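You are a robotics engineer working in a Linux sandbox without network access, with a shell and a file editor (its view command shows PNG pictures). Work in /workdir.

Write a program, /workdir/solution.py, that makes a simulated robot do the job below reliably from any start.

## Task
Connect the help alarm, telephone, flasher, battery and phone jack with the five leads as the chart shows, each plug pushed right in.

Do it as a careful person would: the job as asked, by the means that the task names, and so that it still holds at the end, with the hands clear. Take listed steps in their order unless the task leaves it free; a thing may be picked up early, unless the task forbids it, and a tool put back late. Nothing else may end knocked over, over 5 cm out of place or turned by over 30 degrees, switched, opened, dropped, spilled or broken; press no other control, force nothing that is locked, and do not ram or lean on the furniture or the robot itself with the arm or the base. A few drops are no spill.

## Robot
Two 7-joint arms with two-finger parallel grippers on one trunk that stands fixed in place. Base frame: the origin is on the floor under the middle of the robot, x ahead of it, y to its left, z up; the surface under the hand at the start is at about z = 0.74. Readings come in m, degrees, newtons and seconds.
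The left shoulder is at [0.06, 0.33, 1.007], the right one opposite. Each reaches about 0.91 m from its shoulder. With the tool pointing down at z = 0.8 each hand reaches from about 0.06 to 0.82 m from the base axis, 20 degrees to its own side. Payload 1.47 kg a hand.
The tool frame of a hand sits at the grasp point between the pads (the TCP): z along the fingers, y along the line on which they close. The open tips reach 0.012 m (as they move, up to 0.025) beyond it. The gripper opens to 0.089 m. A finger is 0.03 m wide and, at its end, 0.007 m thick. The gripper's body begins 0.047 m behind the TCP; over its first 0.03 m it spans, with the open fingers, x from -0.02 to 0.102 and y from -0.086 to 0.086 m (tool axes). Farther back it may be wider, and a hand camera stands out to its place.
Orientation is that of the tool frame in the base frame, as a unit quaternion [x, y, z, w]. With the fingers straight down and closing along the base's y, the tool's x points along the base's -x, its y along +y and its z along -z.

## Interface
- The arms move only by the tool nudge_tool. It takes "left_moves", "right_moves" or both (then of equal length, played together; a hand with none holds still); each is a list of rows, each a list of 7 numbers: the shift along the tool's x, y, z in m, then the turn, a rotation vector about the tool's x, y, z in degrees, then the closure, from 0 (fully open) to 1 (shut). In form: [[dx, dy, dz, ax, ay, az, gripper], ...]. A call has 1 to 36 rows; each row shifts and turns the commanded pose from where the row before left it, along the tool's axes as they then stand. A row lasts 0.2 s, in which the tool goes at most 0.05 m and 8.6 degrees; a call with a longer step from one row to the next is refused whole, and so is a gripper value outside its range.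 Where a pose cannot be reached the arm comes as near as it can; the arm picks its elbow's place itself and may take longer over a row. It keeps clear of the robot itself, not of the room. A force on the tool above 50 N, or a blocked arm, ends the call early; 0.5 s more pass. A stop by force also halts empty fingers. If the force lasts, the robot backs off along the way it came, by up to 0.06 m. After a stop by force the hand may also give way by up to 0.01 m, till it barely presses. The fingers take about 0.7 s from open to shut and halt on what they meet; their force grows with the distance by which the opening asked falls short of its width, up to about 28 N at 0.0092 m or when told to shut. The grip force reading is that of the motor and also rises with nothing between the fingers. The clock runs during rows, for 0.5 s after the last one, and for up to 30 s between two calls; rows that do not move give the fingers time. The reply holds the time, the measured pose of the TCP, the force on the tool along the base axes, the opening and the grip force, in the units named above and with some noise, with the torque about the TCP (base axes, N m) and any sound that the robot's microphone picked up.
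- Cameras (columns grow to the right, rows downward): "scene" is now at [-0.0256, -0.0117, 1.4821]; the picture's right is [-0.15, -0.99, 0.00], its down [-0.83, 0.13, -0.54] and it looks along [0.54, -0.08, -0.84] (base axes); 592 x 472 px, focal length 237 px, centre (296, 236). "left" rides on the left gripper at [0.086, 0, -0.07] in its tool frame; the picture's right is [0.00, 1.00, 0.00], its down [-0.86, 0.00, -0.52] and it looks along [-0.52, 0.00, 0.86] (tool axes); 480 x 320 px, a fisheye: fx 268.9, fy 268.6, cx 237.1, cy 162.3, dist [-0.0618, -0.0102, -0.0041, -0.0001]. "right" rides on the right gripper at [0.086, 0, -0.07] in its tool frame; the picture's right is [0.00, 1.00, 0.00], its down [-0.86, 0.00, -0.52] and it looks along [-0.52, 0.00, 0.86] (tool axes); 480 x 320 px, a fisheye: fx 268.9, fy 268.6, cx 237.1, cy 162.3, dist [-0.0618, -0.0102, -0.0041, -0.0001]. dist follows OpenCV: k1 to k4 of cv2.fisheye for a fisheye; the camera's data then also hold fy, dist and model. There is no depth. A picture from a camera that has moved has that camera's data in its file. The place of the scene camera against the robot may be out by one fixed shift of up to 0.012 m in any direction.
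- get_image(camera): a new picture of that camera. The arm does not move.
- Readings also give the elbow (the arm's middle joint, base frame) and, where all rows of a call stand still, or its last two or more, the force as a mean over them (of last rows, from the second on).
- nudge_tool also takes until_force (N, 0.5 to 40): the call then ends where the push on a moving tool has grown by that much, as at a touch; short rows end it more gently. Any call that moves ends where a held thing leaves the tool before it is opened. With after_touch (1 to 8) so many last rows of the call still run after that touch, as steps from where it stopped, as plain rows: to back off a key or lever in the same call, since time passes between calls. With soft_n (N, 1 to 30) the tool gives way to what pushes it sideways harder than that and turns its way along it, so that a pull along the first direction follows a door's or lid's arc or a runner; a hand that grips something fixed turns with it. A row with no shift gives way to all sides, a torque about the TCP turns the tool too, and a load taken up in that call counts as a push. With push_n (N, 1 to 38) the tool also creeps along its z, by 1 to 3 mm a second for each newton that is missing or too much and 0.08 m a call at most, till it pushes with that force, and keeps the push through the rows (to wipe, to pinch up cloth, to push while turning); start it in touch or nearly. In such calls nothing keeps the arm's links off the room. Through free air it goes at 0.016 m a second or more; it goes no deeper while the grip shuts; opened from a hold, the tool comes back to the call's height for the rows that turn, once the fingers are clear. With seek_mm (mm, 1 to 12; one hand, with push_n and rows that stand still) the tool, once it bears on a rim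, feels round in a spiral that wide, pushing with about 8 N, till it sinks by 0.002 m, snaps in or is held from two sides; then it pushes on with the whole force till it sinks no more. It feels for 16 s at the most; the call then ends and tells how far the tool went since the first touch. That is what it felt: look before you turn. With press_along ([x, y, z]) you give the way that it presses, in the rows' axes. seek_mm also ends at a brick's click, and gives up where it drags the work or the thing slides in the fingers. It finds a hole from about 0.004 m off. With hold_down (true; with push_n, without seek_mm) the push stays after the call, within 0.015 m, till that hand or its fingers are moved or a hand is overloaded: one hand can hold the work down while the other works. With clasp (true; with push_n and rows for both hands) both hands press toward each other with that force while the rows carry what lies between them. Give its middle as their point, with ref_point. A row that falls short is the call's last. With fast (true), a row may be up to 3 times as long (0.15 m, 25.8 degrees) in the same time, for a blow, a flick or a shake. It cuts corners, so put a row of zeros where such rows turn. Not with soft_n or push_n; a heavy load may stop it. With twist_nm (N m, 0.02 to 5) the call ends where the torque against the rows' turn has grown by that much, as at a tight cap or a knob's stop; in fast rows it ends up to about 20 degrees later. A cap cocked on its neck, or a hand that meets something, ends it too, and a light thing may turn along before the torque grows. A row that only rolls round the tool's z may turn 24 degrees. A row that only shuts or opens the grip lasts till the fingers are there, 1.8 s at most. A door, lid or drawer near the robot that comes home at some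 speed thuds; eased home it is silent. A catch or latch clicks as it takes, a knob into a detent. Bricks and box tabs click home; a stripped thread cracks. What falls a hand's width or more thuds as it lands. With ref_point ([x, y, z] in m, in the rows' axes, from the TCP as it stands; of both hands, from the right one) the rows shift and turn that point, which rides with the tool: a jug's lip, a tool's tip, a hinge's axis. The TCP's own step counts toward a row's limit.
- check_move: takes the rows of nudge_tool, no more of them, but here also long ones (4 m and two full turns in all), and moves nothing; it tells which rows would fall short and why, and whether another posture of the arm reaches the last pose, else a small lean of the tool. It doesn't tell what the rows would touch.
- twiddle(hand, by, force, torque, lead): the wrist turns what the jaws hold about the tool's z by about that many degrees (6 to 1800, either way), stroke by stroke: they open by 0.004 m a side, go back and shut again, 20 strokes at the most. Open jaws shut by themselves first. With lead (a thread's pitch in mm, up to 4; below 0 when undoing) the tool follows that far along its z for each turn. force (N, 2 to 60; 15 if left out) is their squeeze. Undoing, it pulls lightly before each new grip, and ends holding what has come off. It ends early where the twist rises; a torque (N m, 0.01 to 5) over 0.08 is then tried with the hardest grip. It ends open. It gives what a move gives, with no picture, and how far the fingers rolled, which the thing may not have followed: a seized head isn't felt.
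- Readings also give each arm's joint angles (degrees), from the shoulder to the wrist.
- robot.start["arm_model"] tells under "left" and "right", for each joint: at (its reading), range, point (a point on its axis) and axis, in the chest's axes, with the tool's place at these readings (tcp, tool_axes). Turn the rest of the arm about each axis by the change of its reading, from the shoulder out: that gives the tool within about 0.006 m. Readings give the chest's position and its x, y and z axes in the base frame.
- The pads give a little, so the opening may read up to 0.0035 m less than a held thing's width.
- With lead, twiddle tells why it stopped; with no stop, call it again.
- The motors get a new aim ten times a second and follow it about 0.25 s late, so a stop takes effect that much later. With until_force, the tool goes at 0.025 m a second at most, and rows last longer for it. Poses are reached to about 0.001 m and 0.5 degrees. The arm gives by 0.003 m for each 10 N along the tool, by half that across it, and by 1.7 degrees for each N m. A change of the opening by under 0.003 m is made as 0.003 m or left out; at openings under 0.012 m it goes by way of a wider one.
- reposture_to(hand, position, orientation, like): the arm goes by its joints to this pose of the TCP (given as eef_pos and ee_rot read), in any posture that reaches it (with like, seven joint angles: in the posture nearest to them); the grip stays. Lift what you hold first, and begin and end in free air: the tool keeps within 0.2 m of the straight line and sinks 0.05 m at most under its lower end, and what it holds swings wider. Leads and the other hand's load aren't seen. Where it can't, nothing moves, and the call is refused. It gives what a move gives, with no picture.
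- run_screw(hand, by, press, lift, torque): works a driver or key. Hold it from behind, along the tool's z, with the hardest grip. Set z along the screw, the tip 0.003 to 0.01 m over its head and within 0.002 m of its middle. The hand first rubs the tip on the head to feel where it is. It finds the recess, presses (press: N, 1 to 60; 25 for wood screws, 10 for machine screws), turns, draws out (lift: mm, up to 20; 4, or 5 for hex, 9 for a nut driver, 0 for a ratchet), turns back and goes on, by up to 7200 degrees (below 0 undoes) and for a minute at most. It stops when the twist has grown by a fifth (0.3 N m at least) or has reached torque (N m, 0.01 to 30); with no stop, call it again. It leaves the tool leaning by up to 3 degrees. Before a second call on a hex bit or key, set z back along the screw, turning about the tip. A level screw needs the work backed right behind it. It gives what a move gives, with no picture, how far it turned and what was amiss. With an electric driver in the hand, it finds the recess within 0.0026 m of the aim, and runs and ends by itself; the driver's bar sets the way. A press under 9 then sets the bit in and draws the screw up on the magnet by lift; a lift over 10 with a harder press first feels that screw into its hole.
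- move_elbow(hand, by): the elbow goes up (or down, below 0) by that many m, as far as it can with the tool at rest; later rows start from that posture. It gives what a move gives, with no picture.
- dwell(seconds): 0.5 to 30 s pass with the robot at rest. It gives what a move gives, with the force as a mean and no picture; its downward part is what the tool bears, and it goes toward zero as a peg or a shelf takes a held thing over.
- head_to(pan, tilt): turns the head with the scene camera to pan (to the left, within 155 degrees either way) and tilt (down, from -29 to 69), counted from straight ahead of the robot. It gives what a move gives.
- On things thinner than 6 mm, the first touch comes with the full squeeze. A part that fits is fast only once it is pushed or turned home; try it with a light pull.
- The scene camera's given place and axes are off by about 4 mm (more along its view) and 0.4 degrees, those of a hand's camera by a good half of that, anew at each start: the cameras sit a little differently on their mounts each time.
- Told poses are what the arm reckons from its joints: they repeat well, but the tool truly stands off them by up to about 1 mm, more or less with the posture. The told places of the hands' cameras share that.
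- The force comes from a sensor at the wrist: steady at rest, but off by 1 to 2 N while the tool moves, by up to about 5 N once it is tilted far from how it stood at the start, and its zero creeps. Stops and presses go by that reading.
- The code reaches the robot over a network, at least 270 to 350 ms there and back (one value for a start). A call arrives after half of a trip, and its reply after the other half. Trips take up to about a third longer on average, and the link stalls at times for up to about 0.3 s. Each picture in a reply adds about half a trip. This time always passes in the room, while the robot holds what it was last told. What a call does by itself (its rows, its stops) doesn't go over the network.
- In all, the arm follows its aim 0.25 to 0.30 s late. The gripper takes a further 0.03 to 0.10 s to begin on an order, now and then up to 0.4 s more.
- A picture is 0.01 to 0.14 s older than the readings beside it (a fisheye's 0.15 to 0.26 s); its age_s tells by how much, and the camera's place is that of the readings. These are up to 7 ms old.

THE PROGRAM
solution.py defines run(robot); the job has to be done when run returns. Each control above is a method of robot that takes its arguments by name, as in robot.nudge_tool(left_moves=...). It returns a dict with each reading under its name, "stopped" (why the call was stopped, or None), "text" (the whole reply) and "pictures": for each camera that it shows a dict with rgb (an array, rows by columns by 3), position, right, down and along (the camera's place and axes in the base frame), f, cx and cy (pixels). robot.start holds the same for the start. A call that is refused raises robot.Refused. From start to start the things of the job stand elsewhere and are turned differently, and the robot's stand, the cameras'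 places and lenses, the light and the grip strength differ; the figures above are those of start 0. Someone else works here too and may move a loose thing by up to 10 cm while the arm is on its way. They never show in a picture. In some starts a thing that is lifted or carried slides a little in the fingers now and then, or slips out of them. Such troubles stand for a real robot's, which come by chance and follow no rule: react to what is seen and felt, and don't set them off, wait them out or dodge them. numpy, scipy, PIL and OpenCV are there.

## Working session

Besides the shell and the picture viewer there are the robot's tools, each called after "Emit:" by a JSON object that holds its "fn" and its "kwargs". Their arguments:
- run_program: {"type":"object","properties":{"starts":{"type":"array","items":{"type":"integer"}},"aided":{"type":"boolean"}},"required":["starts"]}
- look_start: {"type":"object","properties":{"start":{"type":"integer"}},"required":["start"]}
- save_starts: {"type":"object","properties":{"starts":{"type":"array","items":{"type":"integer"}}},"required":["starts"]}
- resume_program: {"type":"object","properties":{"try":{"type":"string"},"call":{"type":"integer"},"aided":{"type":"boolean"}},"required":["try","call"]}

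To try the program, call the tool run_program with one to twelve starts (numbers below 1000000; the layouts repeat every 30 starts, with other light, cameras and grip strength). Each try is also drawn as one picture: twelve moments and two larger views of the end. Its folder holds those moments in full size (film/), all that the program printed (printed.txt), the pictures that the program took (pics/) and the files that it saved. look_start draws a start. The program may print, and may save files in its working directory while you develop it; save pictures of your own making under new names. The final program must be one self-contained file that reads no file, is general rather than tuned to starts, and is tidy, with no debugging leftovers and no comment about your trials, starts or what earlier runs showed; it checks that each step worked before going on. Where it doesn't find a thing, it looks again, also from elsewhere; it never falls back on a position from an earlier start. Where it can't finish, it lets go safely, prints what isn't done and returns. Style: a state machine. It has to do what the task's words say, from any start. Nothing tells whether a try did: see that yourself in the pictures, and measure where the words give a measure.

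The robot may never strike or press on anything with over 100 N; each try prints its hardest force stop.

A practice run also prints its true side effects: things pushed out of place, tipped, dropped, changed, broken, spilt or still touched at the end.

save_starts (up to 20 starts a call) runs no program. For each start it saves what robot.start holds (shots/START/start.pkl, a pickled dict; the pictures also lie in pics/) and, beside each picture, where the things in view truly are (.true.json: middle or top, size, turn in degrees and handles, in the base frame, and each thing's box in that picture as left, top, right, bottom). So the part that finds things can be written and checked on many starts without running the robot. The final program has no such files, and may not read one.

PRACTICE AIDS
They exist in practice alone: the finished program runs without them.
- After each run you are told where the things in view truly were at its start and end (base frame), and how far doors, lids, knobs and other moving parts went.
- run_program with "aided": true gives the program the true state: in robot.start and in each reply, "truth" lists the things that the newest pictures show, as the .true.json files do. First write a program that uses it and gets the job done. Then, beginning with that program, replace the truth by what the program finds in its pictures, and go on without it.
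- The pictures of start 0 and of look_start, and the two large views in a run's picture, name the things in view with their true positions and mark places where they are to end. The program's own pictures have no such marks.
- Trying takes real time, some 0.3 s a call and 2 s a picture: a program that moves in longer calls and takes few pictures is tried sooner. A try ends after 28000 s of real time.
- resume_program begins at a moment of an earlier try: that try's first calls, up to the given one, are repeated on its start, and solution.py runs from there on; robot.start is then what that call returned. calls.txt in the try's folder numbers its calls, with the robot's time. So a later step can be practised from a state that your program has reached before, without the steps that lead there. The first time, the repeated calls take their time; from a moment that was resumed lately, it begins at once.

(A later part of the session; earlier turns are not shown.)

Emit:
{"fn": "run_program", "kwargs": {"starts": [121,122,123,124,125,126,128,129,131,139,146,147]}}

```text
start 121: the program ran to its end; ended at 2824 s after 885 calls; force stops 0; side effects: none; picture: runs/027_start121/film.png
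truly, at the start (base frame, m): grey lead middle [0.355, 0.109, 0.743]; grey plug middle [0.462, 0.187, 0.746], turned -76.0 degrees; grey plug middle [0.486, 0.09, 0.746], turned -76.0 degrees; blue lead middle [0.255, 0.284, 0.742]; blue plug middle [0.37, 0.348, 0.746], turned -83.0 degrees; blue plug middle [0.382, 0.249, 0.746], turned -83.0 degrees; yellow lead middle [0.377, -0.396, 0.743]; yellow plug middle [0.468, -0.3, 0.746], turned -66.0 degrees; yellow plug middle [0.509, -0.391, 0.746], turned -66.0 degrees; red lead middle [0.371, -0.042, 0.743]; red plug middle [0.47, 0.043, 0.746], turned -72.0 degrees; red plug middle [0.501, -0.052, 0.746], turned -72.0 degrees; black lead middle [0.39, -0.217, 0.743]; black plug middle [0.502, -0.15, 0.746], turned -82.0 degrees; black plug middle [0.517, -0.249, 0.746], turned -82.0 degrees; big button telephone middle [0.597, 0.238, 0.795], turned -77.0 degrees
truly, at the end (base frame, m): grey lead middle [0.393, 0.079, 0.752]; grey plug middle [0.389, 0.195, 0.751], turned -88.0 degrees; grey plug middle [0.54, 0.103, 0.776], turned -86.0 degrees; blue lead middle [0.411, 0.116, 0.757]; blue plug middle [0.513, 0.219, 0.776], turned -78.0 degrees; blue plug middle [0.543, 0.051, 0.776], turned -87.0 degrees; yellow lead middle [0.479, -0.17, 0.761]; yellow plug middle [0.547, -0.001, 0.776], turned -86.0 degrees; yellow plug middle [0.596, -0.3, 0.776], turned -82.0 degrees; red lead middle [0.44, -0.128, 0.755]; red plug middle [0.548, -0.053, 0.776], turned -86.0 degrees; red plug middle [0.565, -0.166, 0.776], turned -73.0 degrees; black lead middle [0.502, -0.304, 0.768]; black plug middle [0.581, -0.221, 0.776], turned -71.0 degrees; black plug middle [0.603, -0.355, 0.776], turned -81.0 degrees;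 big button telephone middle [0.597, 0.238, 0.795], turned -77.0 degrees
89 PICK: the fingers do not hold the black plug alone (0.0163 m)
107 PICK: the fingers do not hold the black plug alone (0.0163 m)
125 PICK: the fingers do not hold the black plug alone (0.0163 m)
143 PICK: the fingers do not hold the black plug alone (0.0161 m)
161 PICK: the fingers do not hold the black plug alone (0.0161 m)
181 PICK: the fingers do not hold the black plug alone (0.0163 m)
235 LAND: something lies beside the yellow plug
263 LAND: something lies beside the yellow plug
509 CHOOSE: no way is seen for the grey plug
556 DETOUR: the grey plug cannot be drawn out
565 CHOOSE: no way is seen for the grey plug
596 DETOUR: the grey plug cannot be drawn out
608 DETOUR: the grey plug cannot be drawn out
616 CHOOSE: no way is seen for the grey plug
656 CHOOSE: no way is seen for the grey plug
662 LAND: something lies beside the black plug
671 CHOOSE: no way is seen for the grey plug
677 LAND: something lies beside the black plug
686 CHOOSE: no way is seen for the grey plug
699 CARRY: the right hand did not get where it was sent (stopped in row 5 
716 CHOOSE: no way is seen for the grey plug
722 LAND: something lies beside the black plug
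736 DETOUR: the grey plug cannot be drawn out
745 CHOOSE: no way is seen for the grey plug
751 LAND: something lies beside the black plug
760 CHOOSE: no way is seen for the grey plug
796 DETOUR: the grey plug cannot be drawn out
810 DETOUR: the grey plug cannot be drawn out
819 CHOOSE: no way is seen for the grey plug
829 DETOUR: the grey plug cannot be drawn out
837 CHOOSE: no way is seen for the grey plug
841 DETOUR: the grey plug cannot be drawn out
854 DETOUR: the grey plug cannot be drawn out
886 not done: the grey lead is not in LINE of the phone jack
home 9 calls 886 real 6870

start 122: the program ran to its end; ended at 922 s after 399 calls; force stops 0; side effects: none; picture: runs/027_start122/film.png
truly, at the start (base frame, m): grey lead middle [0.311, 0.195, 0.744]; grey plug middle [0.402, 0.286, 0.746], turned -65.0 degrees; grey plug middle [0.446, 0.197, 0.746], turned -68.0 degrees; blue lead middle [0.255, 0.454, 0.743]; blue plug middle [0.387, 0.459, 0.746], turned -110.0 degrees; blue plug middle [0.352, 0.365, 0.746], turned -110.0 degrees; yellow lead middle [0.266, -0.247, 0.742]; yellow plug middle [0.362, -0.155, 0.746], turned -68.0 degrees; yellow plug middle [0.399, -0.247, 0.746], turned -68.0 degrees; red lead middle [0.298, 0.124, 0.743]; red plug middle [0.43, 0.128, 0.747], turned -108.0 degrees; red plug middle [0.393, 0.035, 0.746], turned -111.0 degrees; black lead middle [0.301, -0.06, 0.743]; black plug middle [0.422, -0.01, 0.746], turned -90.0 degrees; black plug middle [0.422, -0.11, 0.746], turned -90.0 degrees; big button telephone middle [0.553, 0.357, 0.795], turned -83.0 degrees
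truly, at the end (base frame, m): grey lead middle [0.424, 0.311, 0.771]; grey plug middle [0.477, 0.497, 0.776], turned -86.0 degrees; grey plug middle [0.498, 0.215, 0.776], turned -85.0 degrees; blue lead middle [0.369, 0.241, 0.757]; blue plug middle [0.468, 0.346, 0.776], turned -82.0 degrees; blue plug middle [0.501, 0.164, 0.776], turned -86.0 degrees; yellow lead middle [0.421, -0.047, 0.757]; yellow plug middle [0.506, 0.112, 0.776], turned -85.0 degrees; yellow plug middle [0.527, -0.193, 0.776], turned -86.0 degrees; red lead middle [0.433, 0.076, 0.759]; red plug middle [0.507, 0.061, 0.776], turned -88.0 degrees; red plug middle [0.517, -0.037, 0.776], turned -81.0 degrees; black lead middle [0.411, -0.178, 0.757]; black plug middle [0.527, -0.092, 0.776], turned -80.0 degrees; black plug middle [0.529, -0.249, 0.776], turned -86.0 degrees; big button telephone middle [0.554, 0.357, 0.795], turned -83.0 degrees
home 10 calls 400 real 2556

start 123: the program ran to its end; ended at 935 s after 394 calls; force stops 0; side effects: none; picture: runs/027_start123/film.png
truly, at the start (base frame, m): grey lead middle [0.486, 0.185, 0.743]; grey plug middle [0.615, 0.213, 0.746], turned -100.0 degrees; grey plug middle [0.598, 0.114, 0.746], turned -100.0 degrees; blue lead middle [0.54, 0.335, 0.743]; blue plug middle [0.671, 0.358, 0.746], turned -102.0 degrees; blue plug middle [0.65, 0.261, 0.746], turned -102.0 degrees; yellow lead middle [0.309, -0.196, 0.74]; yellow plug middle [0.441, -0.204, 0.746], turned -115.0 degrees; yellow plug middle [0.399, -0.293, 0.746], turned -115.0 degrees; red lead middle [0.492, 0.043, 0.743]; red plug middle [0.62, 0.068, 0.746], turned -102.0 degrees; red plug middle [0.6, -0.03, 0.746], turned -101.0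 degrees; black lead middle [0.391, -0.037, 0.743]; black plug middle [0.522, -0.043, 0.746], turned -109.0 degrees; black plug middle [0.479, -0.132, 0.746], turned -116.0 degrees; help alarm unit middle [0.735, 0.012, 0.785], turned -103.0 degrees
truly, at the end (base frame, m): grey lead middle [0.609, 0.264, 0.759]; grey plug middle [0.74, 0.38, 0.777], turned -103.0 degrees; grey plug middle [0.677, 0.105, 0.776], turned -103.0 degrees; blue lead middle [0.579, 0.18, 0.756]; blue plug middle [0.714, 0.237, 0.776], turned -106.0 degrees; blue plug middle [0.666, 0.054, 0.776], turned -103.0 degrees; yellow lead middle [0.525, -0.126, 0.76]; yellow plug middle [0.655, 0.003, 0.776], turned -102.0 degrees; yellow plug middle [0.586, -0.295, 0.776], turned -103.0 degrees; red lead middle [0.518, -0.079, 0.755]; red plug middle [0.641, -0.047, 0.776], turned -103.0 degrees; red plug middle [0.63, -0.142, 0.776], turned -99.0 degrees; black lead middle [0.483, -0.243, 0.757]; black plug middle [0.62, -0.197, 0.776], turned -99.0 degrees; black plug middle [0.572, -0.349, 0.776], turned -103.0 degrees; big button telephone middle [0.797, 0.213, 0.795], turned -106.0 degrees
home 10 calls 395 real 2516

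start 124: the program ran to its end; ended at 1687 s after 701 calls; force stops 0; side effects: none; picture: runs/027_start124/film.png
truly, at the start (base frame, m): grey lead middle [0.41, 0.15, 0.743]; grey plug middle [0.543, 0.199, 0.746], turned -86.0 degrees; grey plug middle [0.521, 0.103, 0.746], turned -86.0 degrees; blue lead middle [0.446, 0.37, 0.743]; blue plug middle [0.578, 0.372, 0.746], turned -112.0 degrees; blue plug middle [0.542, 0.279, 0.746], turned -112.0 degrees; yellow lead middle [0.367, -0.174, 0.743]; yellow plug middle [0.495, -0.165, 0.746], turned -108.0 degrees; yellow plug middle [0.472, -0.261, 0.746], turned -112.0 degrees; red lead middle [0.416, 0.017, 0.743]; red plug middle [0.541, 0.043, 0.746], turned -100.0 degrees; red plug middle [0.528, -0.054, 0.746], turned -101.0 degrees; black lead middle [0.337, -0.061, 0.741]; black plug middle [0.461, 0.011, 0.746], turned -77.0 degrees; black plug middle [0.449, -0.094, 0.747], turned -77.0 degrees; big button telephone middle [0.737, 0.228, 0.795], turned -81.0 degrees
truly, at the end (base frame, m): grey lead middle [0.566, 0.223, 0.759]; grey plug middle [0.673, 0.369, 0.776], turned -95.0 degrees; grey plug middle [0.661, 0.081, 0.776], turned -96.0 degrees; blue lead middle [0.537, 0.118, 0.756]; blue plug middle [0.653, 0.214, 0.776], turned -81.0 degrees; blue plug middle [0.656, 0.029, 0.776], turned -96.0 degrees; yellow lead middle [0.526, -0.168, 0.757]; yellow plug middle [0.652, -0.023, 0.776], turned -94.0 degrees; yellow plug middle [0.589, -0.318, 0.776], turned -97.0 degrees; red lead middle [0.515, -0.106, 0.756]; red plug middle [0.645, -0.074, 0.776], turned -95.0 degrees; red plug middle [0.622, -0.161, 0.776], turned -95.0 degrees; black lead middle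 [0.5, -0.245, 0.759]; black plug middle [0.617, -0.216, 0.776], turned -95.0 degrees; black plug middle [0.579, -0.372, 0.776], turned -98.0 degrees; big button telephone middle [0.739, 0.228, 0.795], turned -81.0 degrees
96 PICK: the black plug does not lie right in the fingers
218 LAND: something lies beside the yellow plug
241 LAND: something lies beside the yellow plug
264 LAND: something lies beside the yellow plug
287 LAND: something lies beside the yellow plug
561 CARRY: the left hand did not get where it was sent (stopped in row 4 (
584 LAND: something lies beside the blue plug
604 LAND: something lies beside the blue plug
624 LAND: something lies beside the blue plug
647 CARRY: the left hand did not get where it was sent (stopped in row 3 (
home 10 calls 702 real 4472

start 125: the program ran to its end; ended at 944 s after 422 calls; force stops 0; side effects: none; picture: runs/027_start125/film.png
truly, at the start (base frame, m): grey lead middle [0.417, 0.115, 0.743]; grey plug middle [0.526, 0.19, 0.746], turned -78.0 degrees; grey plug middle [0.547, 0.092, 0.746], turned -78.0 degrees; blue lead middle [0.37, 0.34, 0.743]; blue plug middle [0.495, 0.385, 0.746], turned -92.0 degrees; blue plug middle [0.491, 0.285, 0.746], turned -92.0 degrees; yellow lead middle [0.41, -0.338, 0.742]; yellow plug middle [0.516, -0.257, 0.746], turned -75.0 degrees; yellow plug middle [0.542, -0.353, 0.746], turned -75.0 degrees; red lead middle [0.438, -0.022, 0.743]; red plug middle [0.551, 0.044, 0.746], turned -82.0 degrees; red plug middle [0.565, -0.055, 0.746], turned -82.0 degrees; black lead middle [0.451, -0.146, 0.743]; black plug middle [0.575, -0.105, 0.746], turned -94.0 degrees; black plug middle [0.568, -0.204, 0.746], turned -94.0 degrees; big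 button telephone middle [0.695, 0.252, 0.795], turned -89.0 degrees
truly, at the end (base frame, m): grey lead middle [0.513, 0.237, 0.759]; grey plug middle [0.603, 0.39, 0.776], turned -87.0 degrees; grey plug middle [0.623, 0.104, 0.776], turned -81.0 degrees; blue lead middle [0.506, 0.145, 0.756]; blue plug middle [0.609, 0.25, 0.776], turned -89.0 degrees; blue plug middle [0.631, 0.053, 0.776], turned -81.0 degrees; yellow lead middle [0.55, -0.157, 0.76]; yellow plug middle [0.641, 0.002, 0.776], turned -80.0 degrees; yellow plug middle [0.656, -0.3, 0.776], turned -86.0 degrees; red lead middle [0.534, -0.145, 0.757]; red plug middle [0.647, -0.05, 0.776], turned -80.0 degrees; red plug middle [0.63, -0.145, 0.776], turned -81.0 degrees; black lead middle [0.532, -0.286, 0.755]; black plug middle [0.639, -0.2, 0.776], turned -81.0 degrees; black plug middle [0.657, -0.357, 0.776], turned -86.0 degrees; big button telephone middle [0.695, 0.252, 0.795], turned -89.0 degrees
home 10 calls 423 real 2568

start 126: the program ran to its end; ended at 1041 s after 462 calls; force stops 0; side effects: none; picture: runs/027_start126/film.png
truly, at the start (base frame, m): grey lead middle [0.317, 0.118, 0.743]; grey plug middle [0.449, 0.131, 0.746], turned -107.0 degrees; grey plug middle [0.42, 0.034, 0.747], turned -105.0 degrees; blue lead middle [0.341, 0.241, 0.743]; blue plug middle [0.467, 0.279, 0.746], turned -95.0 degrees; blue plug middle [0.458, 0.18, 0.746], turned -95.0 degrees; yellow lead middle [0.306, -0.353, 0.743]; yellow plug middle [0.401, -0.26, 0.746], turned -67.0 degrees; yellow plug middle [0.439, -0.352, 0.746], turned -67.0 degrees; red lead middle [0.39, 0.015, 0.743]; red plug middle [0.506, 0.076, 0.746], turned -85.0 degrees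; red plug middle [0.515, -0.024, 0.746], turned -85.0 degrees; black lead middle [0.366, -0.19, 0.743]; black plug middle [0.464, -0.103, 0.746], turned -71.0 degrees; black plug middle [0.496, -0.198, 0.746], turned -71.0 degrees; backup power pack middle [0.661, -0.151, 0.784], turned -88.0 degrees
truly, at the end (base frame, m): grey lead middle [0.478, 0.26, 0.758]; grey plug middle [0.574, 0.411, 0.776], turned -92.0 degrees; grey plug middle [0.582, 0.125, 0.776], turned -91.0 degrees; blue lead middle [0.475, 0.193, 0.759]; blue plug middle [0.579, 0.248, 0.776], turned -85.0 degrees; blue plug middle [0.581, 0.073, 0.776], turned -92.0 degrees; yellow lead middle [0.467, -0.124, 0.761]; yellow plug middle [0.581, 0.021, 0.776], turned -91.0 degrees; yellow plug middle [0.55, -0.28, 0.776], turned -92.0 degrees; red lead middle [0.455, -0.064, 0.754]; red plug middle [0.577, -0.031, 0.776], turned -91.0 degrees; red plug middle [0.566, -0.127, 0.776], turned -88.0 degrees; black lead middle [0.44, -0.251, 0.756]; black plug middle [0.568, -0.183, 0.776], turned -86.0 degrees; black plug middle [0.546, -0.336, 0.776], turned -92.0 degrees; big button telephone middle [0.665, 0.257, 0.795], turned -84.0 degrees
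313 LAND: the right hand did not get where it was sent (stopped in row 11 
home 10 calls 463 real 2875

start 128: the program ran to its end; ended at 1543 s after 620 calls; force stops 0; side effects: none; picture: runs/027_start128/film.png
truly, at the start (base frame, m): grey lead middle [0.365, 0.136, 0.743]; grey plug middle [0.473, 0.212, 0.746], turned -77.0 degrees; grey plug middle [0.496, 0.115, 0.746], turned -77.0 degrees; blue lead middle [0.291, 0.328, 0.743]; blue plug middle [0.422, 0.344, 0.746], turned -105.0 degrees; blue plug middle [0.396, 0.247, 0.746], turned -105.0 degrees; yellow lead middle [0.44, -0.256, 0.743]; yellow plug middle [0.572, -0.243, 0.746], turned -106.0 degrees; yellow plug middle [0.544, -0.339, 0.746], turned -106.0 degrees; red lead middle [0.425, -0.022, 0.743]; red plug middle [0.532, 0.052, 0.746], turned -78.0 degrees; red plug middle [0.553, -0.045, 0.746], turned -78.0 degrees; black lead middle [0.372, -0.178, 0.744]; black plug middle [0.481, -0.105, 0.746], turned -79.0 degrees; black plug middle [0.5, -0.204, 0.747], turned -80.0 degrees; backup power pack middle [0.7, -0.145, 0.784], turned -80.0 degrees
truly, at the end (base frame, m): grey lead middle [0.436, 0.24, 0.757]; grey plug middle [0.512, 0.391, 0.775], turned -80.0 degrees; grey plug middle [0.565, 0.134, 0.776], turned -84.0 degrees; blue lead middle [0.452, 0.19, 0.759]; blue plug middle [0.56, 0.253, 0.776], turned -79.0 degrees; blue plug middle [0.57, 0.083, 0.776], turned -86.0 degrees; yellow lead middle [0.515, -0.144, 0.764]; yellow plug middle [0.577, 0.03, 0.776], turned -83.0 degrees; yellow plug middle [0.633, -0.29, 0.776], turned -81.0 degrees; red lead middle [0.475, -0.099, 0.755]; red plug middle [0.58, -0.022, 0.776], turned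 -84.0 degrees; red plug middle [0.603, -0.133, 0.776], turned -80.0 degrees; black lead middle [0.511, -0.283, 0.756]; black plug middle [0.613, -0.188, 0.776], turned -80.0 degrees; black plug middle [0.64, -0.346, 0.776], turned -80.0 degrees; backup power pack middle [0.7, -0.144, 0.784], turned -80.0 degrees
97 PICK: the black plug does not lie right in the fingers
381 CARRY: the left hand did not get where it was sent (stopped in row 5 (
477 LAND: something lies beside the grey plug
492 LAND: something lies beside the grey plug
533 LAND: the right hand did not get where it was sent (stopped in row 12 
home 10 calls 621 real 4053

start 129: the program ran to its end; ended at 1368 s after 548 calls; force stops 0; side effects: none; picture: runs/027_start129/film.png
truly, at the start (base frame, m): grey lead middle [0.418, 0.135, 0.742]; grey plug middle [0.531, 0.133, 0.747], turned -120.0 degrees; grey plug middle [0.531, 0.049, 0.747], turned -115.0 degrees; blue lead middle [0.472, 0.369, 0.742]; blue plug middle [0.604, 0.377, 0.746], turned -109.0 degrees; blue plug middle [0.572, 0.282, 0.746], turned -109.0 degrees; yellow lead middle [0.379, -0.204, 0.742]; yellow plug middle [0.487, -0.134, 0.746], turned -82.0 degrees; yellow plug middle [0.511, -0.221, 0.746], turned -75.0 degrees; red lead middle [0.491, 0.129, 0.743]; red plug middle [0.608, 0.195, 0.746], turned -84.0 degrees; red plug middle [0.614, 0.09, 0.746], turned -84.0 degrees; black lead middle [0.488, -0.06, 0.743]; black plug middle [0.604, -0.001, 0.746], turned -85.0 degrees; black plug middle [0.612, -0.1, 0.746], turned -86.0 degrees; backup power pack middle [0.737, -0.19, 0.784], turned -107.0 degrees
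truly, at the end (base frame, m): grey lead middle [0.635, 0.239, 0.757]; grey plug middle [0.74, 0.39, 0.776], turned -98.0 degrees; grey plug middle [0.716, 0.109, 0.776], turned -98.0 degrees; blue lead middle [0.588, 0.16, 0.756]; blue plug middle [0.697, 0.25, 0.776], turned -94.0 degrees; blue plug middle [0.709, 0.057, 0.776], turned -99.0 degrees; yellow lead middle [0.567, -0.123, 0.755]; yellow plug middle [0.703, 0.005, 0.776], turned -97.0 degrees; yellow plug middle [0.618, -0.29, 0.776], turned -101.0 degrees; red lead middle [0.571, -0.038, 0.756]; red plug middle [0.694, -0.045, 0.776], turned -98.0 degrees; red plug middle [0.657, -0.136, 0.776], turned -108.0 degrees; black lead middle [0.51, -0.238, 0.756]; black plug middle [0.64, -0.189, 0.776], turned -107.0 degrees; black plug middle [0.606, -0.345, 0.776], turned -101.0 degrees; big button telephone middle [0.784, 0.243, 0.795], turned -94.0 degrees
141 HOVER: reposture_to was refused: it found no way there; nothing moved
293 BACK_OFF: the red plug did not find its socket
406 CARRY: the right hand did not get where it was sent (stopped in row 15
home 10 calls 549 real 3807

start 131: the program ran to its end; ended at 1093 s after 473 calls; force stops 0; side effects: none; picture: runs/027_start131/film.png
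truly, at the start (base frame, m): grey lead middle [0.375, 0.027, 0.743]; grey plug middle [0.449, 0.137, 0.746], turned -56.0 degrees; grey plug middle [0.504, 0.053, 0.746], turned -55.0 degrees; blue lead middle [0.351, 0.205, 0.743]; blue plug middle [0.431, 0.311, 0.746], turned -59.0 degrees; blue plug middle [0.482, 0.225, 0.746], turned -59.0 degrees; yellow lead middle [0.249, -0.324, 0.737]; yellow plug middle [0.342, -0.231, 0.746], turned -68.0 degrees; yellow plug middle [0.38, -0.323, 0.746], turned -69.0 degrees; red lead middle [0.323, -0.102, 0.743]; red plug middle [0.432, -0.021, 0.747], turned -73.0 degrees; red plug middle [0.448, -0.125, 0.746], turned -80.0 degrees; black lead middle [0.355, -0.325, 0.743]; black plug middle [0.416, -0.209, 0.746], turned -50.0 degrees; black plug middle [0.48, -0.286, 0.746], turned -50.0 degrees; big button telephone middle [0.629, 0.151, 0.795], turned -88.0 degrees
truly, at the end (base frame, m): grey lead middle [0.445, 0.16, 0.756]; grey plug middle [0.546, 0.305, 0.776], turned -89.0 degrees; grey plug middle [0.544, 0.018, 0.776], turned -87.0 degrees; blue lead middle [0.428, 0.056, 0.757]; blue plug middle [0.543, 0.148, 0.776], turned -88.0 degrees; blue plug middle [0.547, -0.033, 0.776], turned -88.0 degrees; yellow lead middle [0.452, -0.239, 0.759]; yellow plug middle [0.551, -0.086, 0.776], turned -86.0 degrees; yellow plug middle [0.551, -0.387, 0.776], turned -90.0 degrees; red lead middle [0.433, -0.195, 0.756]; red plug middle [0.551, -0.138, 0.776], turned -87.0 degrees; red plug middle [0.551, -0.231, 0.776], turned -88.0 degrees; black lead middle [0.433, -0.363, 0.757]; black plug middle [0.553, -0.287, 0.776], turned -87.0 degrees; black plug middle [0.548, -0.443, 0.776], turned -90.0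 degrees; big button telephone middle [0.629, 0.151, 0.795], turned -88.0 degrees
home 10 calls 474 real 2919

start 139: the program ran to its end; ended at 1184 s after 492 calls; force stops 0; side effects: none; picture: runs/027_start139/film.png
truly, at the start (base frame, m): grey lead middle [0.534, 0.237, 0.743]; grey plug middle [0.665, 0.223, 0.746], turned -119.0 degrees; grey plug middle [0.617, 0.135, 0.746], turned -119.0 degrees; blue lead middle [0.557, 0.382, 0.743]; blue plug middle [0.682, 0.425, 0.746], turned -94.0 degrees; blue plug middle [0.676, 0.325, 0.746], turned -94.0 degrees; yellow lead middle [0.372, -0.097, 0.741]; yellow plug middle [0.501, -0.123, 0.746], turned -123.0 degrees; yellow plug middle [0.448, -0.206, 0.746], turned -123.0 degrees; red lead middle [0.499, 0.087, 0.743]; red plug middle [0.629, 0.078, 0.746], turned -116.0 degrees; red plug middle [0.585, -0.011, 0.746], turned -116.0 degrees; black lead middle [0.461, -0.109, 0.743]; black plug middle [0.591, -0.124, 0.746], turned -119.0 degrees; black plug middle [0.542, -0.211, 0.746], turned -119.0 degrees; backup power pack middle [0.712, -0.18, 0.784], turned -101.0 degrees
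truly, at the end (base frame, m): grey lead middle [0.621, 0.267, 0.756]; grey plug middle [0.76, 0.379, 0.776], turned -103.0 degrees; grey plug middle [0.681, 0.11, 0.776], turned -100.0 degrees; blue lead middle [0.588, 0.178, 0.757]; blue plug middle [0.728, 0.237, 0.776], turned -103.0 degrees; blue plug middle [0.672, 0.058, 0.776], turned -100.0 degrees; yellow lead middle [0.54, -0.128, 0.76]; yellow plug middle [0.663, 0.007, 0.776], turned -99.0 degrees; yellow plug middle [0.609, -0.297, 0.776], turned -103.0 degrees; red lead middle [0.522, -0.064, 0.756]; red plug middle [0.652, -0.044, 0.776], turned -100.0 degrees; red plug middle [0.626, -0.134, 0.776], turned -102.0 degrees; black lead middle [0.489, -0.25, 0.756]; black plug middle [0.615, -0.189, 0.776], turned -101.0 degrees; black plug middle [0.594, -0.351, 0.776], turned -103.0 degrees; backup power pack middle [0.712, -0.18, 0.784], turned -101.0 degrees
home 10 calls 493 real 3096

start 146: the program ran to its end; ended at 1501 s after 616 calls; force stops 0; side effects: none; picture: runs/027_start146/film.png
truly, at the start (base frame, m): grey lead middle [0.261, -0.023, 0.742]; grey plug middle [0.383, 0.026, 0.746], turned -90.0 degrees; grey plug middle [0.383, -0.074, 0.746], turned -90.0 degrees; blue lead middle [0.385, 0.097, 0.743]; blue plug middle [0.509, 0.142, 0.746], turned -92.0 degrees; blue plug middle [0.505, 0.042, 0.746], turned -92.0 degrees; yellow lead middle [0.312, -0.361, 0.744]; yellow plug middle [0.443, -0.372, 0.746], turned -114.0 degrees; yellow plug middle [0.4, -0.462, 0.746], turned -119.0 degrees; red lead middle [0.322, -0.117, 0.743]; red plug middle [0.418, -0.033, 0.746], turned -68.0 degrees; red plug middle [0.454, -0.125, 0.746], turned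 -68.0 degrees; black lead middle [0.254, -0.274, 0.743]; black plug middle [0.344, -0.179, 0.746], turned -65.0 degrees; black plug middle [0.384, -0.27, 0.747], turned -70.0 degrees; backup power pack middle [0.608, -0.285, 0.784], turned -92.0 degrees
truly, at the end (base frame, m): grey lead middle [0.458, 0.132, 0.76]; grey plug middle [0.546, 0.282, 0.776], turned -93.0 degrees; grey plug middle [0.572, -0.002, 0.776], turned -93.0 degrees; blue lead middle [0.443, 0.041, 0.755]; blue plug middle [0.547, 0.132, 0.776], turned -95.0 degrees; blue plug middle [0.57, -0.054, 0.776], turned -93.0 degrees; yellow lead middle [0.44, -0.256, 0.761]; yellow plug middle [0.569, -0.106, 0.776], turned -92.0 degrees; yellow plug middle [0.496, -0.408, 0.776], turned -94.0 degrees; red lead middle [0.422, -0.206, 0.756]; red plug middle [0.564, -0.158, 0.776], turned -92.0 degrees; red plug middle [0.516, -0.254, 0.776], turned -92.0 degrees; black lead middle [0.404, -0.336, 0.76]; black plug middle [0.514, -0.309, 0.776], turned -93.0 degrees; black plug middle [0.489, -0.463, 0.776], turned -96.0 degrees; big button telephone middle [0.633, 0.123, 0.795], turned -96.0 degrees
426 LAND: something lies beside the red plug
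home 10 calls 617 real 4021

start 147: the program ran to its end; ended at 1416 s after 618 calls; force stops 0; side effects: none; picture: runs/027_start147/film.png
truly, at the start (base frame, m): grey lead middle [0.375, 0.29, 0.744]; grey plug middle [0.468, 0.374, 0.746], turned -68.0 degrees; grey plug middle [0.514, 0.286, 0.746], turned -75.0 degrees; blue lead middle [0.262, 0.515, 0.743]; blue plug middle [0.394, 0.512, 0.746], turned -113.0 degrees; blue plug middle [0.355, 0.42, 0.746], turned -113.0 degrees; yellow lead middle [0.349, -0.138, 0.741]; yellow plug middle [0.419, -0.026, 0.746], turned -54.0 degrees; yellow plug middle [0.477, -0.106, 0.746], turned -54.0 degrees; red lead middle [0.365, 0.212, 0.743]; red plug middle [0.442, 0.316, 0.746], turned -59.0 degrees; red plug middle [0.495, 0.231, 0.747], turned -59.0 degrees; black lead middle [0.393, 0.156, 0.744]; black plug middle [0.524, 0.167, 0.746], turned -107.0 degrees; black plug middle [0.492, 0.073, 0.746], turned -107.0 degrees; big button telephone middle [0.589, 0.44, 0.795], turned -77.0 degrees
truly, at the end (base frame, m): grey lead middle [0.459, 0.37, 0.769]; grey plug middle [0.473, 0.563, 0.776], turned -77.0 degrees; grey plug middle [0.556, 0.283, 0.776], turned -71.0 degrees; blue lead middle [0.428, 0.296, 0.757]; blue plug middle [0.505, 0.421, 0.776], turned -77.0 degrees; blue plug middle [0.571, 0.234, 0.776], turned -73.0 degrees; yellow lead middle [0.509, 0.017, 0.757]; yellow plug middle [0.588, 0.185, 0.776], turned -72.0 degrees; yellow plug middle [0.624, -0.112, 0.776], turned -78.0 degrees; red lead middle [0.512, 0.143, 0.76]; red plug middle [0.602, 0.135, 0.776], turned -73.0 degrees; red plug middle [0.599, 0.04, 0.776], turned -83.0 degrees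; black lead middle [0.504, -0.106, 0.756]; black plug middle [0.606, -0.016, 0.776], turned -82.0 degrees; black plug middle [0.634, -0.168, 0.776], turned -78.0 degrees; big button telephone middle [0.589, 0.44, 0.795], turned -77.0 degrees
135 PICK: the red plug is not between the fingers
158 PICK: the fingers do not hold the red plug alone (0.0056 m)
181 PICK: the black plug does not lie right in the fingers
206 PICK: the black plug does not lie right in the fingers
230 PICK: the red plug does not lie right in the fingers
home 10 calls 619 real 3983
```

```bash
cd /workdir; ls; ls runs | tail -15; wc -l src/*.py
```

```text
__pycache__
allfaces.pkl
an1.py
bak
bo.py
build.sh
cal.pkl
cal1.py
cal2.py
cam.py
cm1.py
data.py
e1.py
e2.py
e3.py
e4.py
ed.py
ev1.py
ev10.py
ev11.py
ev12.py
ev13.py
ev14.py
ev15.py
ev16.py
ev17.py
ev18.py
ev19.py
ev2.py
ev3.py
ev4.py
ev5.py
ev6.py
ev7.py
ev8.py
ev9.py
ev9b.py
ev9c.py
ev9d.py
exp0.py
exp1.py
f1.pkl
f2.pkl
faces009.pkl
faces012.pkl
fake.py
hem.pkl
hem.py
hh.py
hh2.py
hk.py
hq.py
hv.sh
inh.py
k2.py
kin.py
lg.py
lib.py
lint.py
low014.pkl
mkres.py
mont.py
mv.py
nt.py
o1.txt
o2.txt
od.py
off.py
pc.py
pic.py
pics
pk.py
pk2.py
pl.py
rel.py
rj.py
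runs
sb.py
sc.py
shots
sock0.pkl
solution.py
src
st1.py
st10.py
st11.py
st12.py
st2.py
st3.py
st4.py
st5.py
st6.py
st7.py
st8.py
st9.py
start0
tel.py
top.py
tr.py
tt.pkl
tt.py
v
vis1.py
vis2.py
vis3.py
wl.py
024_start53
025_start53
026_start53
027_start121
027_start122
027_start123
027_start124
027_start125
027_start126
027_start128
027_start129
027_start131
027_start139
027_start146
027_start147
  159 src/a_head.py
  463 src/b_vision.py
  315 src/c_arm.py
  172 src/d_geo.py
  764 src/e_job.py
   56 src/z_debug.py
 1929 total
```

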